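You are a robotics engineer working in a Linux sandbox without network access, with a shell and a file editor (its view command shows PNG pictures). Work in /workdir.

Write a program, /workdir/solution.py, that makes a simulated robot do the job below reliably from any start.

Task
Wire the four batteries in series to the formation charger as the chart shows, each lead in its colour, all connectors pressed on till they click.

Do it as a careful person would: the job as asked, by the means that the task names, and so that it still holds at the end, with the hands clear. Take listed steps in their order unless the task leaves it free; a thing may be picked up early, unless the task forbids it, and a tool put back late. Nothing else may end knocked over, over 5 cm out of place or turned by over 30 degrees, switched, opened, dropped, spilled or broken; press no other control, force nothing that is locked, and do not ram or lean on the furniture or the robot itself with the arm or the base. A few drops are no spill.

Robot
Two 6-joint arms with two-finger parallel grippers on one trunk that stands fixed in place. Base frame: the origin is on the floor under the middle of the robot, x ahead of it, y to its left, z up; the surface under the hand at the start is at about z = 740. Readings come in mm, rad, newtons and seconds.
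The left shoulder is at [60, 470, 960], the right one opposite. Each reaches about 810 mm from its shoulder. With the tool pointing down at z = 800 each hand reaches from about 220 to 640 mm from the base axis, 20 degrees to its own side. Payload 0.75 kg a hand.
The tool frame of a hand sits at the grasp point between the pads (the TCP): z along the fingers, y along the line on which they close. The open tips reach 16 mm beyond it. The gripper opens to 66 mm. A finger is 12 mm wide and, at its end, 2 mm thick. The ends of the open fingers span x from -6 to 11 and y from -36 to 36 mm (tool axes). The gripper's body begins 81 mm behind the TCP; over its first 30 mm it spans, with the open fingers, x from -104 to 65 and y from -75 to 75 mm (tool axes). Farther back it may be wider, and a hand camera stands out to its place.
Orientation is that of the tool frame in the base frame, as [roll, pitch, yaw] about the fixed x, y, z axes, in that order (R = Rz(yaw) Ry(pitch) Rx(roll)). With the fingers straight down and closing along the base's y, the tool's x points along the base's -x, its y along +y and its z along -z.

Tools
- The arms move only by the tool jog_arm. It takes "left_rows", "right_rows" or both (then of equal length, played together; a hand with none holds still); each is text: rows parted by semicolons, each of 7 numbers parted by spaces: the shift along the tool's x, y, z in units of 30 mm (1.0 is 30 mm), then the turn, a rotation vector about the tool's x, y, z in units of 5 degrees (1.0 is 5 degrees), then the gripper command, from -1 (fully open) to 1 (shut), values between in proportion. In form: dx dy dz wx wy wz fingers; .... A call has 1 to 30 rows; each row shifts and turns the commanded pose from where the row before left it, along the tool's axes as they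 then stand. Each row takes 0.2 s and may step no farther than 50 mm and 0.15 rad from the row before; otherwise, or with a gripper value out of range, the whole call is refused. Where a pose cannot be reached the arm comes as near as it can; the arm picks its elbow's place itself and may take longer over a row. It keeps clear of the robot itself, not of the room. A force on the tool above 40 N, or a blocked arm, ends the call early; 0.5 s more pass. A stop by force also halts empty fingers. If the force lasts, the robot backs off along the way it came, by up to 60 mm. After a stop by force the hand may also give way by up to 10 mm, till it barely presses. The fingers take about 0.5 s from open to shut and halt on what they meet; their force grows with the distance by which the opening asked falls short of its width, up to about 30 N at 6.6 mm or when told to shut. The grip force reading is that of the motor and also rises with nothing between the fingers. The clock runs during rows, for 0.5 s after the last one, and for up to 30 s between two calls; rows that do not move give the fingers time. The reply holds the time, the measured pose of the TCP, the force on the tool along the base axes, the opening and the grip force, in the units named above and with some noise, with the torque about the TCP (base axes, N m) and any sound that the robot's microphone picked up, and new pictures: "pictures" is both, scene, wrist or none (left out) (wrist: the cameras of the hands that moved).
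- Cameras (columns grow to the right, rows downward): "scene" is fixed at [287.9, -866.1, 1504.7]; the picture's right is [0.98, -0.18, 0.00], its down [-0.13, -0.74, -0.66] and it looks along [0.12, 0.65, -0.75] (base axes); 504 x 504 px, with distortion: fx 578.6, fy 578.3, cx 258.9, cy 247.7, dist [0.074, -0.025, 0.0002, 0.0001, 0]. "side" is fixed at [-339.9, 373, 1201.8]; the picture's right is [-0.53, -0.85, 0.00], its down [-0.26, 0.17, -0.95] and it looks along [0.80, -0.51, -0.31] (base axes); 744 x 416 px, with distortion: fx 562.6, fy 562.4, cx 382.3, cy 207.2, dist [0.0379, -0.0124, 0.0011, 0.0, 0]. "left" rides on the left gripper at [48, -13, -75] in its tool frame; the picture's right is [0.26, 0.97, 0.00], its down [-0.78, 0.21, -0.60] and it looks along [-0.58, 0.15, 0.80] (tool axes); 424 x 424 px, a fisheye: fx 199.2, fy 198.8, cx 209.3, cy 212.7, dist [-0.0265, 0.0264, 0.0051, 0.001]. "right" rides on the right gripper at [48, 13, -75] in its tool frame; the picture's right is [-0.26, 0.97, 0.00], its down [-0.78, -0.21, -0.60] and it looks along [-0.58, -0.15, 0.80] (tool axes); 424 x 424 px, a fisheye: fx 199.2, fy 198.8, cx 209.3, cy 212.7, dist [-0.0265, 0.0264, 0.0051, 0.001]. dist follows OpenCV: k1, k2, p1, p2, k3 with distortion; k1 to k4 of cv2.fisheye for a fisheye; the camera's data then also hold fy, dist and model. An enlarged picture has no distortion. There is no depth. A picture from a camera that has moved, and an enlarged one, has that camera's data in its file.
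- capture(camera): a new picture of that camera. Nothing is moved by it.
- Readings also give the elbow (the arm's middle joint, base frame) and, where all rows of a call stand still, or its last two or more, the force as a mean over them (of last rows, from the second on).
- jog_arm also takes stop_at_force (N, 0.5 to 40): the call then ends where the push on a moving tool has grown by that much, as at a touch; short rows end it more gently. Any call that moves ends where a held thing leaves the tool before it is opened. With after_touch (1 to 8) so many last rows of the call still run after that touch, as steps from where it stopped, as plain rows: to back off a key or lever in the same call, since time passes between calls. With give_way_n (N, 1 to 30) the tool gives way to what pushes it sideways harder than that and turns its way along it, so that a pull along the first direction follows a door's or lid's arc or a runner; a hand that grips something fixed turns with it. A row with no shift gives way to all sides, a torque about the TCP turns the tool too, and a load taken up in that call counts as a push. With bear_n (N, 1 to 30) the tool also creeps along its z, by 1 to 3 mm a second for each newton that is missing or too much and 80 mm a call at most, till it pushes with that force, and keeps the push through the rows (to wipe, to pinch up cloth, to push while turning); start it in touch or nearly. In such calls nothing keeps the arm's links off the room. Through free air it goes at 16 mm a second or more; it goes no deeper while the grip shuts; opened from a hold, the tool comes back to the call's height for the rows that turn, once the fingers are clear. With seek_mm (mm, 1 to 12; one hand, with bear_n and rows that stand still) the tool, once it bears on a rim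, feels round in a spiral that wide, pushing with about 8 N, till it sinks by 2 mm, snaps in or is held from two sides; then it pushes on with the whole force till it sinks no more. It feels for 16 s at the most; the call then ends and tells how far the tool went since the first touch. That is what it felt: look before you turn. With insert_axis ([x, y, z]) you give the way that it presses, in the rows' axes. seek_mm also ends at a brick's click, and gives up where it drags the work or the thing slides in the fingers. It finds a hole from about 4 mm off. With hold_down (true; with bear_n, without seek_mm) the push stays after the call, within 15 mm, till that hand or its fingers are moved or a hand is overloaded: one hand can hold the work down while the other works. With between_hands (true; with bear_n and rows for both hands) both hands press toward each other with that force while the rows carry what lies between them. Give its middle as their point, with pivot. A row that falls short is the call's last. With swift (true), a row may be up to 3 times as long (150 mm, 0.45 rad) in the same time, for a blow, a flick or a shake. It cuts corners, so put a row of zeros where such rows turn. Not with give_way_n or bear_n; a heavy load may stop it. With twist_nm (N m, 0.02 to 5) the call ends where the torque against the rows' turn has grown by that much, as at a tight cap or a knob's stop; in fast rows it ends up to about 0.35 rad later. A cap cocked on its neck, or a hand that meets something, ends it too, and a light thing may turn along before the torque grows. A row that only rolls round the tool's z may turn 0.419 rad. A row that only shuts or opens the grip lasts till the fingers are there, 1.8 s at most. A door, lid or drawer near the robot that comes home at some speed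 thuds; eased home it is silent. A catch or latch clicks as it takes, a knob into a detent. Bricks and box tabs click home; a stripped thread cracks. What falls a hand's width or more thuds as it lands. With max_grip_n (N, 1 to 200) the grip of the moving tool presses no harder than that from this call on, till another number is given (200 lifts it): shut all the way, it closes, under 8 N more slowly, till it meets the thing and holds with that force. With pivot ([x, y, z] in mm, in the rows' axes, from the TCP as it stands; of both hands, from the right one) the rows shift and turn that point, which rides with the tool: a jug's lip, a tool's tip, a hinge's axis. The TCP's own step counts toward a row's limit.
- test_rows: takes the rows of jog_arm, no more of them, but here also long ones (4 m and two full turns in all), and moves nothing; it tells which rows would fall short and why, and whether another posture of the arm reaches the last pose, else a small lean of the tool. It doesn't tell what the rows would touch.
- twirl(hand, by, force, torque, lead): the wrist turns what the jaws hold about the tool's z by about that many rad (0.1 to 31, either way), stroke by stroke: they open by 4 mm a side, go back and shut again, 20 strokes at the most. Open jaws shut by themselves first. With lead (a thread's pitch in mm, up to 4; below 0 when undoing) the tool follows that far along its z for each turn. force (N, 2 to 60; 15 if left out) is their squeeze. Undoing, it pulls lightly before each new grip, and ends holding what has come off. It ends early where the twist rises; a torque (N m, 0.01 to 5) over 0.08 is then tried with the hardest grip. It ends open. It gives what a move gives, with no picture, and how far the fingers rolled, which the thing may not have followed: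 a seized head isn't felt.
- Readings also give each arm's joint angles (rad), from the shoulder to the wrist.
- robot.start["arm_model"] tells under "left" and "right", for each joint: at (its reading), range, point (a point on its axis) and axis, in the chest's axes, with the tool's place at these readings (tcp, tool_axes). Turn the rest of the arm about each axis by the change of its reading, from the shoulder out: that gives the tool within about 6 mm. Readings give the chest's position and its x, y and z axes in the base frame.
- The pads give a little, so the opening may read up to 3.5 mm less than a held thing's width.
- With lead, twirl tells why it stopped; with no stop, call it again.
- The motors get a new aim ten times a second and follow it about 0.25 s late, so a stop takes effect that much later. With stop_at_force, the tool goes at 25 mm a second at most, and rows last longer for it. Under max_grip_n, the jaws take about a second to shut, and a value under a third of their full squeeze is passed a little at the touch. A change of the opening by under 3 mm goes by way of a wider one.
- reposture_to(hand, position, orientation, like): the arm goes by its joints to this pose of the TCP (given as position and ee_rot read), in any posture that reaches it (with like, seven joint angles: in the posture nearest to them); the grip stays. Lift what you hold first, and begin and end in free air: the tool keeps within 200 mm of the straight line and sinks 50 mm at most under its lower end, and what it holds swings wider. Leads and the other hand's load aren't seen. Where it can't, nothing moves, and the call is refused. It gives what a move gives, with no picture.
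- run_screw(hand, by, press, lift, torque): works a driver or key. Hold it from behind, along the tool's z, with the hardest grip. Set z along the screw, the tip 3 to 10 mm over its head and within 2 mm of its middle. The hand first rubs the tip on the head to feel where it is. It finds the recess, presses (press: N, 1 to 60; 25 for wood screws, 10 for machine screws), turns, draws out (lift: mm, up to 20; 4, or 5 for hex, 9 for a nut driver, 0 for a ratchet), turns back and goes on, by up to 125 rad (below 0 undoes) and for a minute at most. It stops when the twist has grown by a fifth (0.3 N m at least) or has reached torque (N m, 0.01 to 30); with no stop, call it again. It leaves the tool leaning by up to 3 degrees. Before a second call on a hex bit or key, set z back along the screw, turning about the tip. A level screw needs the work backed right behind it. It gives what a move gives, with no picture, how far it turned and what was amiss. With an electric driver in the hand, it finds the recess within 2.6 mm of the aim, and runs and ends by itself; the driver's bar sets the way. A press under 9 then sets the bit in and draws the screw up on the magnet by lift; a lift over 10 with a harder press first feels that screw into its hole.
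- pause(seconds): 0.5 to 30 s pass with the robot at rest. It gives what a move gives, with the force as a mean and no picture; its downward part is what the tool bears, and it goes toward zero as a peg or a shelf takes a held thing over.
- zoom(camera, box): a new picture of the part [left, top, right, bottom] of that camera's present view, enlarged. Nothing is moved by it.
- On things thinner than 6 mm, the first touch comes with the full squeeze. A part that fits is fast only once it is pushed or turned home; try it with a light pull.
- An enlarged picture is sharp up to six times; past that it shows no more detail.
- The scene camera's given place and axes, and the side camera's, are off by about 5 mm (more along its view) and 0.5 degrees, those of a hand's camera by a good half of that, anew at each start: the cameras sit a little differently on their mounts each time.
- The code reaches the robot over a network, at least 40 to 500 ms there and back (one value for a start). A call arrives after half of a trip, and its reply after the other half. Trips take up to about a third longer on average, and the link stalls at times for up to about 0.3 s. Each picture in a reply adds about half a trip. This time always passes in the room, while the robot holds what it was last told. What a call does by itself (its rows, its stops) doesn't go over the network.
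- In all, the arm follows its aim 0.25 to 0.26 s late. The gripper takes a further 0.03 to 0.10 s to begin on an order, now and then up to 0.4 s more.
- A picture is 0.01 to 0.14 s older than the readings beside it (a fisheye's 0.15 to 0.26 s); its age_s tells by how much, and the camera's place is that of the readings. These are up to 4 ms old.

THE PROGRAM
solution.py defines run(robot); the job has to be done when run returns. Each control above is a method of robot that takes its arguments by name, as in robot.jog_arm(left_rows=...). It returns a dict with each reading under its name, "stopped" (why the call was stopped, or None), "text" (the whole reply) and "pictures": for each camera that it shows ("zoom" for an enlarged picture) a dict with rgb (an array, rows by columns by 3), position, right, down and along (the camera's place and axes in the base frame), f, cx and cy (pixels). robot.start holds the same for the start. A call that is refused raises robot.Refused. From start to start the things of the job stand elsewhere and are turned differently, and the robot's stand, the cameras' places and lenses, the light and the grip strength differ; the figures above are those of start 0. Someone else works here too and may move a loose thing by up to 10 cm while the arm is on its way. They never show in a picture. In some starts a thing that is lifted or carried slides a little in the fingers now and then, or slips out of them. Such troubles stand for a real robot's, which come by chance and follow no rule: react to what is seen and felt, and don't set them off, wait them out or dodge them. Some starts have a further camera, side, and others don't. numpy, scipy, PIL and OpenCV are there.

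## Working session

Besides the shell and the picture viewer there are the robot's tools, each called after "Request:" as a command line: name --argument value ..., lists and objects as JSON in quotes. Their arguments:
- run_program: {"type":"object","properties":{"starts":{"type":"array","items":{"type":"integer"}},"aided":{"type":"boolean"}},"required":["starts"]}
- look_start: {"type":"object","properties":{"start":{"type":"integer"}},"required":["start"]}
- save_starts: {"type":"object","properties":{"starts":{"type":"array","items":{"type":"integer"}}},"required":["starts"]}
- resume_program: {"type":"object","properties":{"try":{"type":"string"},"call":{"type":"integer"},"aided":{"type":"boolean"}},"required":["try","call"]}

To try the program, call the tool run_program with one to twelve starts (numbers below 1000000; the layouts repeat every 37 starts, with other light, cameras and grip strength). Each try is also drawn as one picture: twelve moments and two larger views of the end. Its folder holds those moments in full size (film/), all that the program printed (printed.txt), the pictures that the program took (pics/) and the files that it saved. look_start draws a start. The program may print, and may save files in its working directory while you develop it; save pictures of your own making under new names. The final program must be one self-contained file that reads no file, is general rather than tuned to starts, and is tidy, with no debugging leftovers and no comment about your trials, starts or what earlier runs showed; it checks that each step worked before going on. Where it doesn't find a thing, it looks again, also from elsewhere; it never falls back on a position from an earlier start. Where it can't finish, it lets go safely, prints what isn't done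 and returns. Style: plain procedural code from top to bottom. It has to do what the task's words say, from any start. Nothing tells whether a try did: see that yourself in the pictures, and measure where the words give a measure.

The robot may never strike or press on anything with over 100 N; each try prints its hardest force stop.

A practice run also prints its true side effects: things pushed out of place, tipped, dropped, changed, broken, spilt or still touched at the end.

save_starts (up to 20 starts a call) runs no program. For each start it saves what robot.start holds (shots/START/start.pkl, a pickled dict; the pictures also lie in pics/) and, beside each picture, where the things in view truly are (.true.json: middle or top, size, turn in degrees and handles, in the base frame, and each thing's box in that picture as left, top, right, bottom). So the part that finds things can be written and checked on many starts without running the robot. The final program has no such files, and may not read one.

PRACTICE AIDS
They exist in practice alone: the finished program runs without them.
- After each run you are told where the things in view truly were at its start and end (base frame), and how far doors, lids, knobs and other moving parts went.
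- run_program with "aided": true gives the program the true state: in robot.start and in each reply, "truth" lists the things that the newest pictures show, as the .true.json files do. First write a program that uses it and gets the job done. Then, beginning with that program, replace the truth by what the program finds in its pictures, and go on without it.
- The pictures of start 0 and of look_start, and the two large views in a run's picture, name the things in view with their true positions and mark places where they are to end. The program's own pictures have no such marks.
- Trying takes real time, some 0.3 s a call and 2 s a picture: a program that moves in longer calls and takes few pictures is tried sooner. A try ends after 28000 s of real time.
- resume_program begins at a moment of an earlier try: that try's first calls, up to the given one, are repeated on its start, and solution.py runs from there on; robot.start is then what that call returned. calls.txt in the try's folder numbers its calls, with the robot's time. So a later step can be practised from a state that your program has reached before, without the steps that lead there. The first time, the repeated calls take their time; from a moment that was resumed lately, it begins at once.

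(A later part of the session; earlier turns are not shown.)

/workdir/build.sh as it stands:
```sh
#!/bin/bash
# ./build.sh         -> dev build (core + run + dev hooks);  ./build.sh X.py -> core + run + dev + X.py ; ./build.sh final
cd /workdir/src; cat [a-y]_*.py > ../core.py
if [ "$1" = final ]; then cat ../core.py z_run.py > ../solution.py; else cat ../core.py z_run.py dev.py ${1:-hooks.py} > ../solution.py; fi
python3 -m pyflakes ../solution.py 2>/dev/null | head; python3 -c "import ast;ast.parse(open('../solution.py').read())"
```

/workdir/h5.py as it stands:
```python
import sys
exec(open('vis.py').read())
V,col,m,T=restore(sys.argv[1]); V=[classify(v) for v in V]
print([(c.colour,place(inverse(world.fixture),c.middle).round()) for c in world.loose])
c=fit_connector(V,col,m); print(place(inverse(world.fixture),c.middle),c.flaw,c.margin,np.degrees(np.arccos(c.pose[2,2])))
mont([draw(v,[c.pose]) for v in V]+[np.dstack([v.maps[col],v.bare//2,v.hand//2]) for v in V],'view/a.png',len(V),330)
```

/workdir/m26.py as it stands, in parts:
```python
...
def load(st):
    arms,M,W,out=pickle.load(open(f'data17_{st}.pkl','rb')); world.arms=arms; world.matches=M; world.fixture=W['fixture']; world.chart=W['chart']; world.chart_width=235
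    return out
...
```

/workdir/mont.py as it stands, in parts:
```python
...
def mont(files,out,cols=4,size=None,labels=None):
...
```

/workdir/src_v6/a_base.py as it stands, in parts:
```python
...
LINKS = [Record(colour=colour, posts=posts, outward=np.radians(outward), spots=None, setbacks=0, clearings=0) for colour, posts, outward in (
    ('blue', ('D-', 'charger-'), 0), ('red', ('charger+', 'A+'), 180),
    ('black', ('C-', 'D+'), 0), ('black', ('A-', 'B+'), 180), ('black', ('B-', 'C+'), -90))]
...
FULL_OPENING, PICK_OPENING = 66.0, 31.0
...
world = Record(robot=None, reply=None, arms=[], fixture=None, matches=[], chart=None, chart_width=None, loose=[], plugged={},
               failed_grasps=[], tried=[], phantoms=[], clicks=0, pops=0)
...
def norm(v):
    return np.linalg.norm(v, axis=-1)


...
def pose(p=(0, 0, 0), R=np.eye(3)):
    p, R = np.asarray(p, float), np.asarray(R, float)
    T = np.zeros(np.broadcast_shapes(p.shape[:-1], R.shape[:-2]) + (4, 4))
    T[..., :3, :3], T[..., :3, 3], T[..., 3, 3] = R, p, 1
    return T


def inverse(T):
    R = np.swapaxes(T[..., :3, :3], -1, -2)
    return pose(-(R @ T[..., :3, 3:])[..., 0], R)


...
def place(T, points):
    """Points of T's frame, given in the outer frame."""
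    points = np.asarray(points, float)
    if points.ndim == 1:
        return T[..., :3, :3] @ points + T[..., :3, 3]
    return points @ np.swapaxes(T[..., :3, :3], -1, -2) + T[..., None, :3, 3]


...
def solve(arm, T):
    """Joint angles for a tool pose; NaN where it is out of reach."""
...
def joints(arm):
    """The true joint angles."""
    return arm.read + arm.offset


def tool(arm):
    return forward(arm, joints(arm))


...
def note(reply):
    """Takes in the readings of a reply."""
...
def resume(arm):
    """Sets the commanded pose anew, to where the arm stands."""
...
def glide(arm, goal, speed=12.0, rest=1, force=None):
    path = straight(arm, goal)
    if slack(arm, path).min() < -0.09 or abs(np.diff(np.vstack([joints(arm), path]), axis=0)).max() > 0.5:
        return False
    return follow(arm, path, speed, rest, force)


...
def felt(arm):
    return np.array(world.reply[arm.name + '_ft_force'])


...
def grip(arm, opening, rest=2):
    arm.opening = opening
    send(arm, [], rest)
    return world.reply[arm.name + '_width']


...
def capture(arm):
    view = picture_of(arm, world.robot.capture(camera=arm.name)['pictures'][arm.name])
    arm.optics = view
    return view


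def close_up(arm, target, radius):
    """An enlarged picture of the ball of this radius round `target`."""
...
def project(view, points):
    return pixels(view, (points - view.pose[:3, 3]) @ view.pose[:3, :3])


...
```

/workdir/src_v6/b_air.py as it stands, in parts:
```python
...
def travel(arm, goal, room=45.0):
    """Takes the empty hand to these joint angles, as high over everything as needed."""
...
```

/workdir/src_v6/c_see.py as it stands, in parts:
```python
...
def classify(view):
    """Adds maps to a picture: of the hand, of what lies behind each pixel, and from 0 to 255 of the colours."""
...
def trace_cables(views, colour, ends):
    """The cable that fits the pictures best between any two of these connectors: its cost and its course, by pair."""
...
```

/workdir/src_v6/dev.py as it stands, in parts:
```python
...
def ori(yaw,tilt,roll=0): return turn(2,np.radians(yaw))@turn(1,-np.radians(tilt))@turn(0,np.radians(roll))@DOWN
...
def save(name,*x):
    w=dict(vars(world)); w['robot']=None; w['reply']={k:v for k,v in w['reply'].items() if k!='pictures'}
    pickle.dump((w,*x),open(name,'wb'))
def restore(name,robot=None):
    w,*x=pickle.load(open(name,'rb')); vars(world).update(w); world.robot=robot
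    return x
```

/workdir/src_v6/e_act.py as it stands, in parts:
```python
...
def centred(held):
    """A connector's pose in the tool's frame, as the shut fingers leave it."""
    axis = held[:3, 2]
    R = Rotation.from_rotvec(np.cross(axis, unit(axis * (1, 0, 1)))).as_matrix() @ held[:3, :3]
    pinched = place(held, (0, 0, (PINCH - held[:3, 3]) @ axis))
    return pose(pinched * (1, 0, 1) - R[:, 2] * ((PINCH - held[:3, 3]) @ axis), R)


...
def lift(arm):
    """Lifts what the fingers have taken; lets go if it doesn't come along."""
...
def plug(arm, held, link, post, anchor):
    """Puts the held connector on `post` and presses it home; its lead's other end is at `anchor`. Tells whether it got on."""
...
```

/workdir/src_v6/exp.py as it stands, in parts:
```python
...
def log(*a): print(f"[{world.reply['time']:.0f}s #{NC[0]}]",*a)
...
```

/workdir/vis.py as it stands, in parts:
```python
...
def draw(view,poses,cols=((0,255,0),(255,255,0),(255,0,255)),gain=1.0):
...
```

View /workdir/view/a.png

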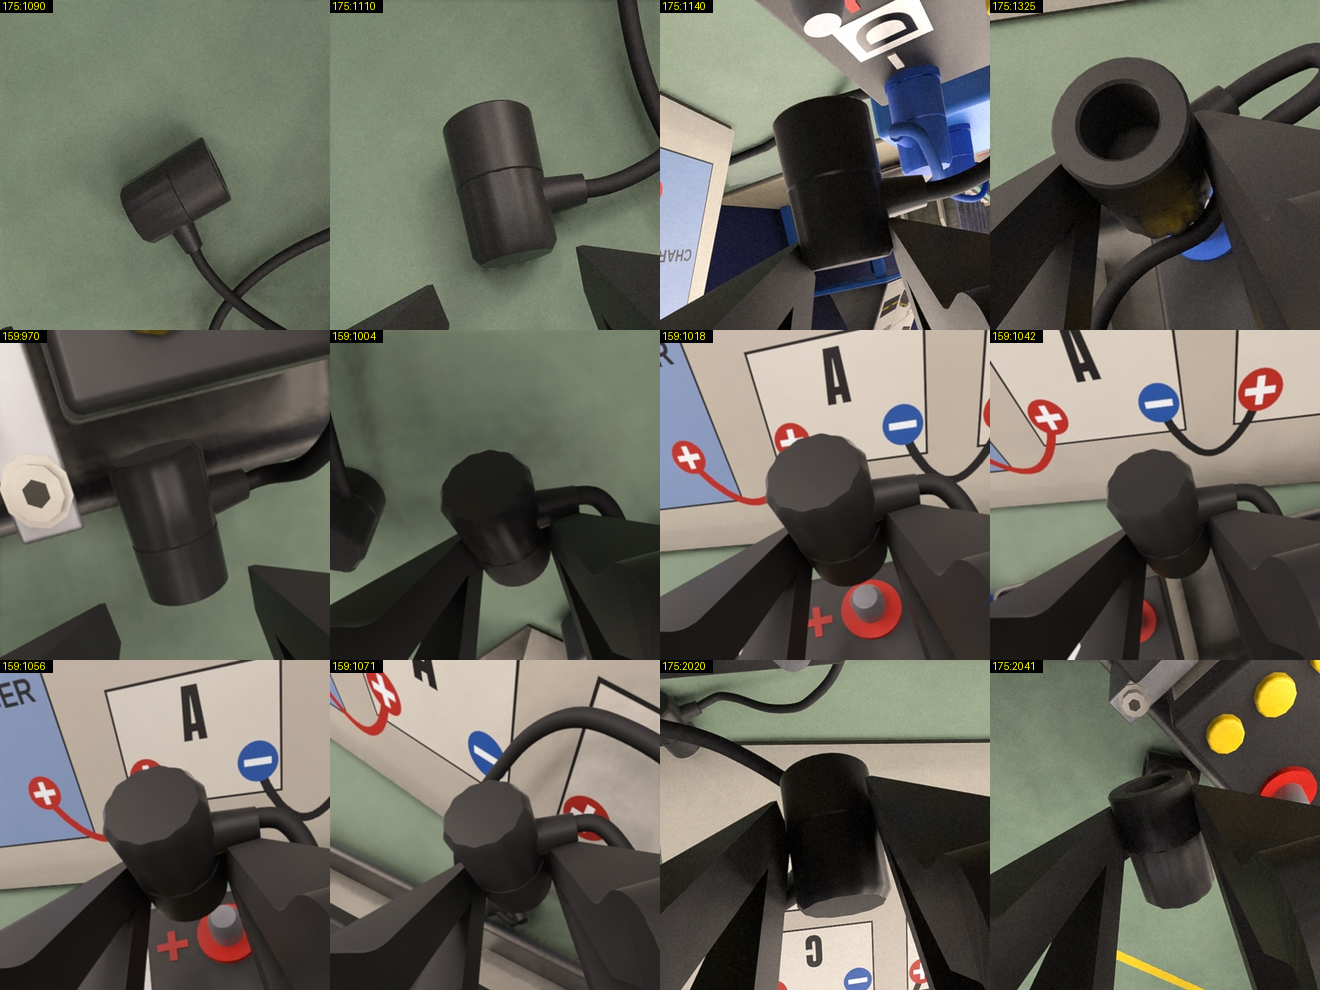

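```bash
cd /workdir; cat vis.py; cat tr.py | head -40; ls runs/028_start175/*.pkl | tr '\n' ' '
```

```text
exec(open('/workdir/core.py').read()); exec(open('/workdir/src/dev.py').read())
from mont import mont
import glob
def draw(view,poses,cols=((0,255,0),(255,255,0),(255,0,255)),gain=1.0):
    im=np.clip(255*(view.rgb/255.)**(1/gain),0,255).astype(np.uint8).copy(); a=np.linspace(0,2*np.pi,25)
    for T,c in zip(poses,list(cols)*9):
        if T is None: continue
        for z,r in((0,11),(0,6),(33,11)):
            cv2.polylines(im,[project(view,place(T,np.column_stack([r*np.cos(a),r*np.sin(a),z+0*a]))).round().astype(np.int32)],False,c,1)
        cv2.polylines(im,[project(view,place(T,[(11,0,20),(21,0,20)])).round().astype(np.int32)],False,c,2)
    return im
import json,glob,numpy as np
def truth(i):
    best=[]
    seen=set()
    for f in sorted(glob.glob(f'shots/{i}/pics/*.true.json')):
        for t in json.load(open(f))['things']:
            k=(t['name'],tuple(t['centre']))
            if k not in seen: seen.add(k); best.append(t)
    return best
if __name__=='__main__':
  names=set()
  for i in range(40):
    T=truth(i)
    s=f'{i}: '
    for t in T:
        names.add(t['name'])
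        if 'connector' in t['name']: s+=f"{t['name'][:3]}({t['centre'][0]:.0f},{t['centre'][1]:.0f}" + (f",z{t['centre'][2]:.0f},t{t['tilt']}" if t['tilt'] or abs(t['centre'][2]-756)>1 else '')+") "
        if 'chart' in t['name']: s+=f"chart({t['centre'][0]:.0f},{t['centre'][1]:.0f},{t['yaw']:.0f})"
    print(s)
  print(names)
runs/028_start175/0069_find_blue.pkl runs/028_start175/0069_find_red.pkl runs/028_start175/0079_find_blue.pkl runs/028_start175/0079_find_red.pkl runs/028_start175/0085_exam.pkl runs/028_start175/0090_last.pkl runs/028_start175/0118_find_blue.pkl runs/028_start175/0118_find_red.pkl runs/028_start175/0124_exam.pkl runs/028_start175/0128_last.pkl runs/028_start175/0150_hand.pkl runs/028_start175/0162_hand.pkl runs/028_start175/0164_hand.pkl runs/028_start175/0166_hand.pkl runs/028_start175/0168_hand.pkl runs/028_start175/0184_find_blue.pkl runs/028_start175/0184_find_red.pkl runs/028_start175/0190_exam.pkl runs/028_start175/0194_last.pkl runs/028_start175/0214_find_blue.pkl runs/028_start175/0214_find_red.pkl runs/028_start175/0220_exam.pkl runs/028_start175/0224_last.pkl runs/028_start175/0274_find_red.pkl runs/028_start175/0280_exam.pkl runs/028_start175/0284_last.pkl runs/028_start175/0323_find_red.pkl runs/028_start175/0329_exam.pkl runs/028_start175/0333_last.pkl runs/028_start175/0373_find_black.pkl runs/028_start175/0379_exam.pkl runs/028_start175/0383_last.pkl runs/028_start175/0409_find_black.pkl runs/028_start175/0415_exam.pkl runs/028_start175/0419_last.pkl runs/028_start175/0459_find_black.pkl runs/028_start175/0465_exam.pkl runs/028_start175/0469_last.pkl runs/028_start175/0528_find_black.pkl runs/028_start175/0534_exam.pkl runs/028_start175/0540_last.pkl runs/028_start175/0609_find_black.pkl runs/028_start175/0663_find_black.pkl runs/028_start175/0670_exam.pkl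 runs/028_start175/0674_last.pkl runs/028_start175/0709_find_black.pkl runs/028_start175/0716_exam.pkl runs/028_start175/0721_last.pkl runs/028_start175/0733_hand.pkl runs/028_start175/0792_find_black.pkl runs/028_start175/0815_find_black.pkl runs/028_start175/0837_hand.pkl runs/028_start175/0839_hand.pkl runs/028_start175/0841_hand.pkl runs/028_start175/0843_hand.pkl 
```

```bash
cd /workdir; cat > t1.py <<'E'
import sys
exec(open('vis.py').read())
V,T=restore(sys.argv[1]); V=[classify(v) for v in V]; col=sys.argv[1].split('_')[-1][:-4]
loc=lambda p:place(inverse(world.fixture),p)
print([(t['centre']) for t in T], world.fixture[:2,3])
loose=[c for c in world.loose if c.colour==col]; ends=loose+[e for e in world.plugged.values() if e.colour==col]
for k,e in enumerate(ends): print(k,loc(e.middle).round(),e.post,getattr(e,'flaw',None))
C=trace_cables(V,col,ends); print({k:round(v[0],1) for k,v in C.items()})
best=sorted(C,key=lambda k:C[k][0])[:3]; IM=[]
for v in V[:8]:
    im=draw(v,[c.pose for c in ends],gain=1.3)
    for k,c in zip(best,((255,0,0),(0,255,255),(255,128,0))): cv2.polylines(im,[project(v,C[k][1]).round().astype(np.int32)],False,c,1)
    IM.append(im)
mont(IM,'view/a.png',4 if len(IM)>6 else 3,400)
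E
python3 t1.py runs/028_start181/0482_find_black.pkl; cp view/a.png view/b.png; python3 h5.py runs/028_start175/0534_exam.pkl
```

```text
[[462.0, 68.0, 849.0], [464.0, -27.0, 847.0], [422.0, -326.0, 751.0], [347.0, -238.0, 751.0], [588.0, -114.0, 847.0], [587.0, -186.0, 847.0], [320.0, -173.0, 668.0], [464.0, -113.0, 848.0], [588.0, -27.0, 847.0], [587.0, 70.0, 847.0]] [ 524.08 -153.8 ]
0 [-103. -176.  751.] None 0.3019088913890149
1 [-176.  -88.  751.] None 0.41980848548392796
2 [-93.  71. 829.] None 0.9210581965014291
3 [ 62. -36. 846.] C- None
4 [ 62.  36. 846.] D+ None
5 [-62.  36. 846.] A- None
{(0, 1): np.float64(3.0), (0, 2): np.float64(9.4), (0, 3): np.float64(31.4), (0, 4): np.float64(34.1), (0, 5): np.float64(16.0), (1, 2): np.float64(22.2), (1, 3): np.float64(33.9), (1, 4): np.float64(31.4), (1, 5): np.float64(10.6), (2, 3): np.float64(7.7), (2, 4): np.float64(7.9), (2, 5): np.float64(26.2), (3, 4): np.float64(21.3), (3, 5): np.float64(11.6), (4, 5): np.float64(11.1)}
[('black', array([-150.,  -80.,  756.])), ('black', array([-154., -235.,  751.])), ('black', array([ -53., -178.,  753.])), ('black', array([ 245., -394.,  753.])), ('black', array([ 259., -413.,  755.])), ('black', array([ -25., -180.,  753.]))]
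[-153.73 -234.8   750.9 ] 0.2861365274386974 73.25186562196507 90.25720085203106
```

View /workdir/view/b.png

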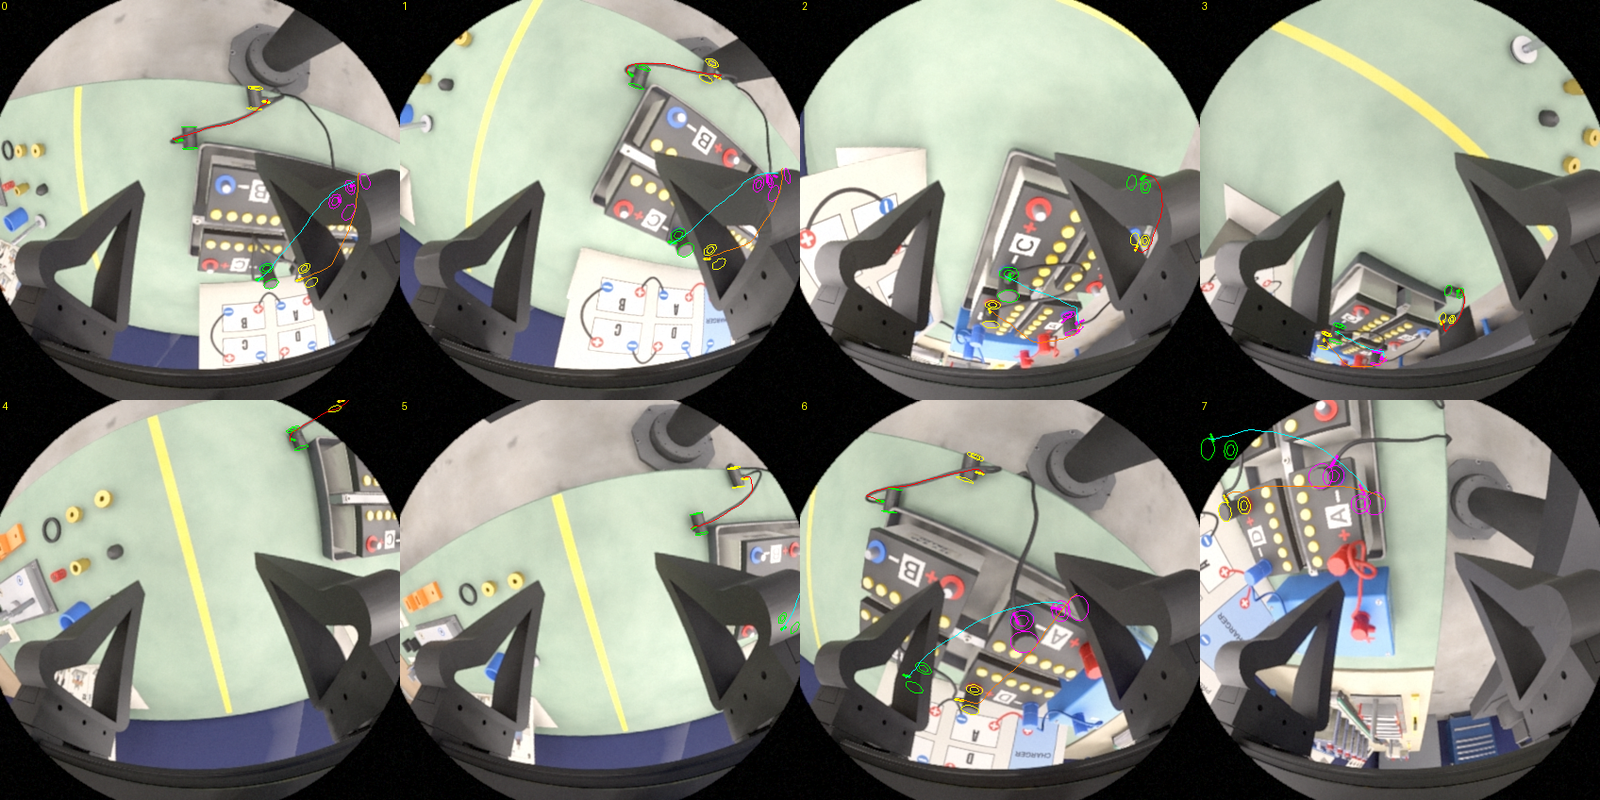

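View /workdir/view/a.png

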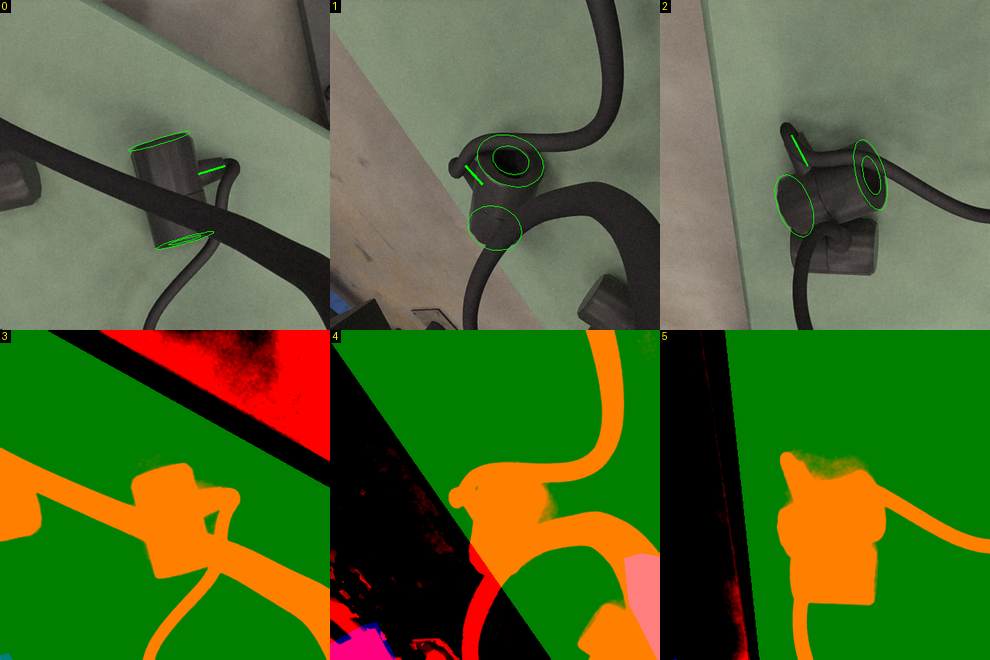

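```bash
cd /workdir; cat > s5.py <<'E'
import re,glob,sys,numpy as np
P={'A+': (-62, 124), 'A-': (-62, 36), 'B+': (-62, -36), 'B-': (-62, -124), 'C+': (62, -124),'C-': (62, -36), 'D+': (62, 36), 'D-': (62, 124), 'charger+': (-62, 220), 'charger-': (62, 220)}
def nums(s): return [float(x) for x in re.findall(r'-?\d+\.?\d*',s)]
R=[]
for run in sys.argv[1:]:
  for f in sorted(glob.glob(f'runs/{run}_start*/log.txt')):
    spot=None; post=None
    for l in open(f):
        if ' lay True' in l: spot=np.array(nums(l.split(' to ')[1].split(']')[0])); src=np.array(nums(l.split(' from ')[1].split(']')[0])); post=None
        elif 'lower_on_post' in l and spot is not None and post is None: boot=float(re.search(r'boot@(-?\d+)',l).group(1))
        elif ' plug ' in l and 'CLICKED' in l and spot is not None and post is None: post=l.split()[3]
        elif 'set_down' in l: spot=None
        elif post and spot is not None and ('NONE' in l or 'examine' in l):
            if 'NONE' in l: R.append((post,f[5:].split('/')[0],spot,None,None,None,None))
            else:
                m=re.search(r'\(([-\d.]+),([-\d.]+),([-\d.]+)\) tilt (\d+) top@(-?\d+)',l); p=np.array([float(m.group(k)) for k in(1,2,3)]); w=spot-P[post]; u=w/np.linalg.norm(w)
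                rel=(boot-np.degrees(np.arctan2(u[1],u[0]))+180)%360-180
                R.append((post,f[5:].split('/')[0],spot,p,rel,(p[:2]-spot)@u,(p[:2]-spot)@(-u[1],u[0])))
            spot=None
for r in sorted(R,key=lambda r:r[0]):
    if r[0] in('C-','D+','B+','A-'): print(r[0],r[1],r[2],'NONE' if r[3] is None else f'{r[3].round()} boot rel {r[4]:.0f} along {r[5]:.0f} across {r[6]:.0f}')
A=np.array([r[5:] for r in R if r[3] is not None]); print(len(R),len(A),A.mean(0),A.std(0))
E
python3 s5.py 028 026
```

```text
Traceback (most recent call last):
  File "/workdir/s5.py", line 16, in <module>
    m=re.search(r'\(([-\d.]+),([-\d.]+),([-\d.]+)\) tilt (\d+) top@(-?\d+)',l); p=np.array([float(m.group(k)) for k in(1,2,3)]); w=spot-P[post]; u=w/np.linalg.norm(w)
                                                                                                  ^^^^^^^
AttributeError: 'NoneType' object has no attribute 'group'
```

```bash
cd /workdir; sed -i "s/('NONE' in l or 'examine' in l)/('NONE of' in l or ('examine' in l and 'tilt' in l))/" s5.py; python3 s5.py 028 026
```

```text
A- 028_start181 [-143. -115.] [-177.  -88.  750.] boot rel -10 along -7 across -43
B+ 028_start148 [-123. -215.] [-151. -225.  751.] boot rel -18 along 18 across -23
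B+ 028_start149 [-123. -215.] [-138. -222.  751.] boot rel 57 along 11 across -12
B+ 028_start151 [-123. -215.] [-136. -187.  750.] boot rel -11 along -23 across -21
B+ 028_start152 [-123. -215.] [-139. -187.  751.] boot rel -11 along -21 across -24
B+ 028_start153 [ -23. -215.] [ -59. -252.  751.] boot rel -12 along 28 across -43
B+ 028_start162 [-123. -215.] [-155. -176.  750.] boot rel -19 along -27 across -42
B+ 028_start164 [-123. -215.] [-120. -235.  751.] boot rel -18 along 18 across 9
B+ 028_start167 [-123. -215.] [ -66. -179.  750.] boot rel 63 along -52 across 42
B+ 028_start181 [-123. -215.] NONE
B+ 028_start183 [-123. -215.] [-151. -220.  756.] boot rel -4 along 14 across -25
B+ 026_start37 [-123. -215.] [-150. -220.  750.] boot rel -10 along 13 across -24
B+ 026_start38 [-123. -215.] [-141. -234.  750.] boot rel 49 along 24 across -11
B+ 026_start40 [-123. -215.] [-128. -187.  750.] boot rel -11 along -25 across -13
B+ 026_start41 [-123. -215.] [ -82. -209.  751.] boot rel -11 along -19 across 37
B+ 026_start42 [ -63. -215.] [ -77. -223.  750.] boot rel -15 along 8 across -14
B+ 026_start48 [-123. -215.] NONE
B+ 026_start48 [ -23. -215.] [ -32. -195.  751.] boot rel -27 along -22 across -5
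B+ 026_start53 [-123. -215.] [-155. -224.  751.] boot rel -11 along 19 across -28
B+ 026_start56 [-123. -215.] [-123. -216.  751.] boot rel -11 along 0 across 0
B+ 026_start56 [ -63. -215.] [ -90. -186.  751.] boot rel -23 along -29 across -28
B+ 026_start56 [ -23. -215.] [ -66. -207.  751.] boot rel -27 along -17 across -40
B+ 026_start64 [-123. -215.] [-126. -224.  750.] boot rel 27 along 10 across -0
B+ 026_start67 [-123. -215.] [-103. -213.  751.] boot rel -11 along -8 across 18
B+ 026_start70 [-123. -215.] [-137. -239.  751.] boot rel -19 along 27 across -5
C- 028_start148 [ 147. -205.] [ 136. -222.  749.] boot rel 11 along 11 across -18
C- 028_start149 [  57. -215.] [  20. -210.  752.] boot rel 9 along -3 across -37
C- 028_start151 [  17. -215.] [  -1. -214.  750.] boot rel 15 along 3 across -18
C- 028_start152 [  17. -215.] [ 108. -169.  752.] boot rel -9 along -67 across 77
C- 028_start153 [  57. -215.] [  46. -223.  751.] boot rel 9 along 8 across -10
C- 028_start159 [  17. -215.] [  26. -164.  793.] boot rel -1 along -52 across -4
C- 028_start159 [ -13. -195.] [  54. -193.  758.] boot rel 18 along -31 across 59
C- 028_start159 [ -43. -215.] NONE
C- 028_start159 [ -13. -235.] [  81. -201.  752.] boot rel 13 along -65 across 76
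C- 028_start162 [ 127. -215.] [ 153. -202.  751.] boot rel 18 along -4 across 29
C- 028_start164 [ 137. -205.] [ 165. -174.  756.] boot rel 29 along -17 across 38
C- 028_start167 [ 167. -185.] [ 145. -196.  752.] boot rel 2 along -4 across -24
C- 028_start175 [  37. -215.] [  23. -250.  751.] boot rel -7 along 36 across -9
C- 028_start175 [  37. -215.] [ 104. -196.  756.] boot rel 39 along -28 across 63
C- 028_start175 [  37. -215.] NONE
C- 028_start181 [  67. -215.] [  44. -208.  751.] boot rel 12 along -7 across -23
C- 028_start183 [  27. -215.] [  22. -222.  751.] boot rel -5 along 8 across -4
C- 026_start37 [ 147. -205.] [ 172. -227.  750.] boot rel 11 along 31 across 13
C- 026_start38 [  17. -215.] [   1. -236.  759.] boot rel 74 along 24 across -11
C- 026_start40 [  17. -215.] NONE
C- 026_start40 [  17. -215.] NONE
C- 026_start40 [  97. -215.] [  79. -214.  758.] boot rel -3 along -5 across -17
C- 026_start40 [  17. -215.] NONE
C- 026_start40 [  97. -215.] [  68. -281.  753.] boot rel -3 along 59 across -41
C- 026_start41 [  57. -215.] [  13. -226.  751.] boot rel -13 along 12 across -44
C- 026_start42 [  57. -215.] [  46. -230.  751.] boot rel 9 along 16 across -10
C- 026_start48 [  27. -215.] [   8. -185.  755.] boot rel -4 along -26 across -25
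C- 026_start51 [ 127. -215.] [ 138. -206.  751.] boot rel 18 along -5 across 14
C- 026_start51 [  17. -215.] [  19. -236.  750.] boot rel 21 along 20 across 7
C- 026_start51 [  87. -195.] [  81. -216.  751.] boot rel 5 along 20 across -9
C- 026_start53 [  57. -215.] [  36. -241.  750.] boot rel 17 along 26 across -21
C- 026_start56 [ 137. -205.] [ 134. -229.  752.] boot rel 6 along 21 across -13
C- 026_start64 [  37. -215.] NONE
C- 026_start64 [   7. -235.] [ -25. -202.  750.] boot rel 1 along -24 across -40
C- 026_start64 [-123.  -75.] [-160.   24.  750.] boot rel 34 along 16 across -105
C- 026_start67 [  97. -215.] NONE
C- 026_start67 [ -13. -195.] [  39. -174.  750.] boot rel 93 along -42 across 38
C- 026_start67 [ -43. -215.] [  -9. -184.  752.] boot rel 90 along -44 across 14
C- 026_start67 [  97. -215.] NONE
C- 026_start67 [ -13. -235.] [-133. -265.  757.] boot rel 82 along 70 across -102
C- 026_start70 [  17. -215.] [  40. -215.  751.] boot rel 14 along -5 across 22
133 123 [-1.07898764 -4.72949333] [24.51724469 27.77331645]
```

```bash
cd /workdir; cat src/x1.py; python3 - <<'E'
import json
print(json.load(open('/workdir/runs/028_start175/pics/'+sorted(__import__('os').listdir('/workdir/runs/028_start175/pics'))[0])) if 0 else sorted(__import__('os').listdir('/workdir/runs/028_start175/pics'))[:8])
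E
cat > src/x3.py <<'E'
from PIL import Image
def fixed_zoom(robot,cam,P,target,half):
    p=P[cam]; d=target-np.array(p['position']); u=p['f']*(d@p['right'])/(d@p['along'])+p['cx']; v=p['f']*(d@p['down'])/(d@p['along'])+p['cy']; h=p['f']*half/(d@p['along'])
    H,W=p['rgb'].shape[:2]; u=np.clip(u,h,W-h); v=np.clip(v,h,H-h)
    return robot.zoom(camera=cam,box=[int(u-h),int(v-h),int(u+h),int(v+h)])['pictures']['zoom']['rgb']
def run(robot):
    import sys,traceback; sys.stdout=open('log.txt','w',buffering=1)
    global send
    col,C,T=restore('/workdir/runs/028_start175/0469_last.pkl',robot); note(robot.start)
    for a in world.arms: a.optics.rgb=np.zeros((424,424,3))
    left,arm=world.arms; arm.opening=0; left.parked=True
    P={}
    for cam in('scene','side'):
        try: P[cam]=robot.capture(camera=cam)['pictures'][cam]
        except Exception as e: print(e)
    held=centred(inverse(tool(arm))@C); resume(arm); resume(left)
    world.loose=[c for c in world.loose if norm(c.middle-C[:3,3])>25]
    left.opening=66; travel(left,solve(left,pose(place(world.fixture,(-120,150,930)),ori(-50,65))))
    N=[0]; s0=send
    def snap():
        t=tool(arm)[:3,3]+(0,0,10)
        ims=[fixed_zoom(robot,cam,P,t,150) for cam in P]+[close_up(left,t,150).rgb]
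        Image.fromarray(np.hstack([cv2.resize(np.asarray(i),(424,424)) for i in ims])).save(f'snap{N[0]:02d}.png'); print(N[0],world.reply['time'],joints(arm).round(2),place(inverse(world.fixture),t).round(),felt(arm)); N[0]+=1
    def send(a,aims,rest=1):
        if a is not arm or len(aims)<8: return s0(a,aims,rest)
        n=max(len(aims)//8,4)
        for k in range(0,len(aims),n):
            if not s0(a,aims[k:k+n],0): return False
            snap()
        return True
    try:
        capture(left); snap(); lift(arm); link=LINKS[2]
        lg0=globals()['let_go']
        def let_go(arm):
            snap(); grip(arm,PICK_OPENING,4); snap()
            for k in range(4): glide(arm,tool(arm)@pose((0,0,-12)),6); snap()
        globals()['let_go']=let_go
        print(plug(arm,held,link,'D+',world.plugged['C-'].middle))
    except Exception: print(traceback.format_exc())
E
./build.sh x3.py
```

```text
exec(open('/workdir/src/hooks.py').read())
def _run(robot):
    restore('/workdir/runs/022_start0/0113_find_black.pkl',robot)
    left,right=world.arms; arm=right
    note(robot.pause(seconds=0.5)); capture(arm); resume(arm)
    c=world.plugged.pop('C-')
    G=grasp_pose(np.radians(0),0.0,np.array(14.0)); goal=c.pose@G
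    arm.opening=PICK_OPENING
    print(travel(arm,solve(arm,goal@pose((0,0,-60)))), glide(arm,goal@pose((0,0,-27)),rest=2))
    close_up(arm,c.middle,34)
    settle(arm,goal@pose((0,0,-22)),PINCH,1.0); glide(arm,goal@pose((0,0,-3)),6); settle(arm,goal,PINCH,0.8)
    grip(arm,0,5); T=tool(arm)
    for f in (0,4,8,12,16,20,24,28):
        ok=follow(arm,[solve(arm,shifted(T,(tool(arm)[2,3]-T[2,3]+0.5)*UP))],rest=3,force=-f)
        log(f,ok,(tool(arm)[:3,3]-T[:3,3]).round(1),world.reply.get('right_mean force'),world.reply.get('heard'),world.reply['right_width'])
        if tool(arm)[2,3]-T[2,3]>8: break
    close_up(arm,c.middle,44)
    glide(arm,shifted(T,30*UP),6); log((tool(arm)[:3,3]-T[:3,3]).round(1),world.reply['right_width'])
    close_up(arm,c.middle+20*UP,54)
['000_left.json', '000_left.png', '000_right.json', '000_right.png', '000_scene.json', '000_scene.png', '000_side.json', '000_side.png']
```

Request:
resume_program --try "028_start175" --call 480

```text
start 175: the program crashed; ended at 1125 s after 0 calls; force stops 0; side effects: form plug3a is still touched; picture: runs/029_start175/film.png
truly, at the start (base frame, mm): red lead middle [482.0, 378.0, 749.0]; red connector middle [374.0, 317.0, 756.0], turned 15.0 degrees; red connector middle [579.0, 361.0, 756.0], turned 128.0 degrees; black lead middle [462.0, -256.0, 756.0]; black connector middle [373.0, -274.0, 756.0], turned 160.0 degrees; black connector middle [579.0, -229.0, 756.0], turned -98.0 degrees; black lead middle [516.0, -187.0, 760.0]; black connector middle [607.0, -172.0, 756.0], turned -94.0 degrees; black connector middle [482.0, -184.0, 756.0], turned -169.0 degrees; black lead middle [478.0, -329.0, 749.0]; black connector middle [374.0, -383.0, 756.0], turned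 -4.0 degrees; black connector middle [578.0, -339.0, 756.0], turned 135.0 degrees; blue lead middle [476.0, 388.0, 761.0]; blue connector middle [383.0, 372.0, 756.0], turned 177.0 degrees; blue connector middle [589.0, 416.0, 756.0], turned -92.0 degrees
truly, at the end (base frame, mm): red lead middle [421.0, 206.0, 852.0]; red connector middle [463.0, 124.0, 847.0], turned 130.0 degrees; red connector middle [463.0, 219.0, 848.0], turned 115.0 degrees; black lead middle [404.0, -176.0, 757.0]; black connector middle [371.0, -235.0, 751.0], turned 130.0 degrees; black connector middle [375.0, -79.0, 756.0], turned -41.0 degrees; black lead middle [516.0, -187.0, 759.0]; black connector middle [607.0, -172.0, 756.0], turned -94.0 degrees; black connector middle [482.0, -184.0, 756.0], turned -169.0 degrees; black lead middle [566.0, -147.0, 810.0]; black connector middle [547.0, -249.0, 751.0], turned 52.0 degrees; black connector middle [588.0, -35.0, 848.0], turned -105.0 degrees; blue lead middle [591.0, 175.0, 862.0]; blue connector middle [587.0, 219.0, 847.0], turned 85.0 degrees; blue connector middle [587.0, 124.0, 847.0], turned -75.0 degrees; drive cone middle [540.0, -500.0, 754.0], turned -90.0 degrees
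Traceback (most recent call last):
  File "solution.py", line 1840, in run
    col,C,T=restore('/workdir/runs/028_start175/0469_last.pkl',robot); note(robot.start)
    ^^^^^^^
ValueError: too many values to unpack (expected 3)
```

```bash
cd /workdir; sed -i "s/    col,C,T=restore/    _,col,C,T=restore/" src/x3.py; ./build.sh x3.py
```

```text
(no output)
```

Request:
resume_program --try "028_start175" --call 480

```text
start 175: the program ran to its end; ended at 1201 s after 73 calls; force stops 0; side effects: form black lead3 is still touched; picture: runs/030_start175/film.png
truly, at the start (base frame, mm): red lead middle [482.0, 378.0, 749.0]; red connector middle [374.0, 317.0, 756.0], turned 15.0 degrees; red connector middle [579.0, 361.0, 756.0], turned 128.0 degrees; black lead middle [462.0, -256.0, 756.0]; black connector middle [373.0, -274.0, 756.0], turned 160.0 degrees; black connector middle [579.0, -229.0, 756.0], turned -98.0 degrees; black lead middle [516.0, -187.0, 760.0]; black connector middle [607.0, -172.0, 756.0], turned -94.0 degrees; black connector middle [482.0, -184.0, 756.0], turned -169.0 degrees; black lead middle [478.0, -329.0, 749.0]; black connector middle [374.0, -383.0, 756.0], turned -4.0 degrees; black connector middle [578.0, -339.0, 756.0], turned 135.0 degrees; blue lead middle [476.0, 388.0, 761.0]; blue connector middle [383.0, 372.0, 756.0], turned 177.0 degrees; blue connector middle [589.0, 416.0, 756.0], turned -92.0 degrees
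truly, at the end (base frame, mm): red lead middle [421.0, 206.0, 852.0]; red connector middle [463.0, 124.0, 847.0], turned 130.0 degrees; red connector middle [463.0, 219.0, 848.0], turned 115.0 degrees; black lead middle [404.0, -176.0, 757.0]; black connector middle [371.0, -235.0, 751.0], turned 130.0 degrees; black connector middle [375.0, -79.0, 756.0], turned -41.0 degrees; black lead middle [516.0, -187.0, 760.0]; black connector middle [482.0, -184.0, 756.0], turned -169.0 degrees; black lead middle [543.0, -42.0, 865.0]; black connector middle [588.0, 35.0, 848.0], turned 170.0 degrees; black connector middle [585.0, -36.0, 848.0], turned -121.0 degrees; blue lead middle [591.0, 175.0, 862.0]; blue connector middle [587.0, 219.0, 847.0], turned 85.0 degrees; blue connector middle [587.0, 124.0, 847.0], turned -75.0 degrees; wiring chart middle [859.0, 71.0, 873.0], turned -98.0 degrees
```

```bash
cd /workdir; cat runs/030_start175/log.txt; python3 - <<'E'
from PIL import Image
import glob,numpy as np
F=sorted(glob.glob('/workdir/runs/030_start175/snap*.png')); print(len(F))
F=[F[k] for k in (0,2,4,5,6,7,8,9,10,len(F)-1) if k<len(F)]
I=[np.array(Image.open(f).resize((900,300))) for f in F]
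Image.fromarray(np.hstack([np.vstack(I[:5]),np.vstack(I[5:10])])).save('/workdir/view/a.png')
E
```

```text
0 1134.0 [0.23 1.16 0.7  0.46 1.53 0.76] [  40. -265.  772.] [ 0.1 -1.1  7.6]
1 1140.0 [0.32 1.07 0.61 0.46 1.56 0.77] [  47. -209.  852.] [ 2.4  1.1 -4.5]
2 1143.3 [0.37 1.   0.63 0.58 1.4  0.37] [  62. -157.  899.] [13.2  4.6 -1.8]
3 1146.7 [ 0.42  0.97  0.6   0.71  1.24 -0.04] [  75. -101.  950.] [10.8  4.7 -0.9]
4 1150.0 [ 0.45  0.94  0.64  0.85  1.06 -0.5 ] [ 83. -62. 984.] [13.9  7.  -0.7]
5 1153.3 [ 0.46  0.8   0.92  1.04  0.83 -1.09] [ 82. -61. 993.] [11.3  5.6 -1.9]
6 1156.6 [ 0.53  0.76  1.05  1.14  0.7  -1.41] [ 58. -31. 986.] [-3.1 -2.1  0.9]
7 1160.1 [ 0.63  0.86  0.99  1.14  0.7  -1.41] [ 20.  24. 945.] [-8.2 -5.7  0.8]
8 1163.3 [ 0.61  0.99  0.84  1.14  0.7  -1.4 ] [ 44.  29. 914.] [-6.4 -4.8  0.9]
9 1166.0 [ 0.6   1.04  0.77  1.14  0.71 -1.4 ] [ 59.  23. 908.] [-7.9 -6.   1.9]
10 1182.8 [ 0.59  1.1   0.77  1.28  0.71 -1.57] [ 59.  25. 879.] [ 0.3 -1.1 -0.4]
11 1186.2 [ 0.59  1.11  0.77  1.28  0.71 -1.56] [ 59.  25. 879.] [-2.8 -1.7 -0.1]
12 1189.5 [ 0.58  1.04  0.84  1.31  0.72 -1.61] [ 58.  17. 900.] [10.3  6.9 -3.3]
13 1193.0 [ 0.56  0.99  0.92  1.35  0.72 -1.68] [ 54.   7. 903.] [12.1  9.  -4.8]
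14 1196.2 [ 0.56  0.95  0.99  1.38  0.72 -1.73] [ 49.  -0. 907.] [13.2 11.1 -6.9]
15 1199.7 [ 0.56  0.92  1.05  1.41  0.73 -1.79] [ 42.  -5. 908.] [ 19.9  18.4 -10.8]
True
16
```

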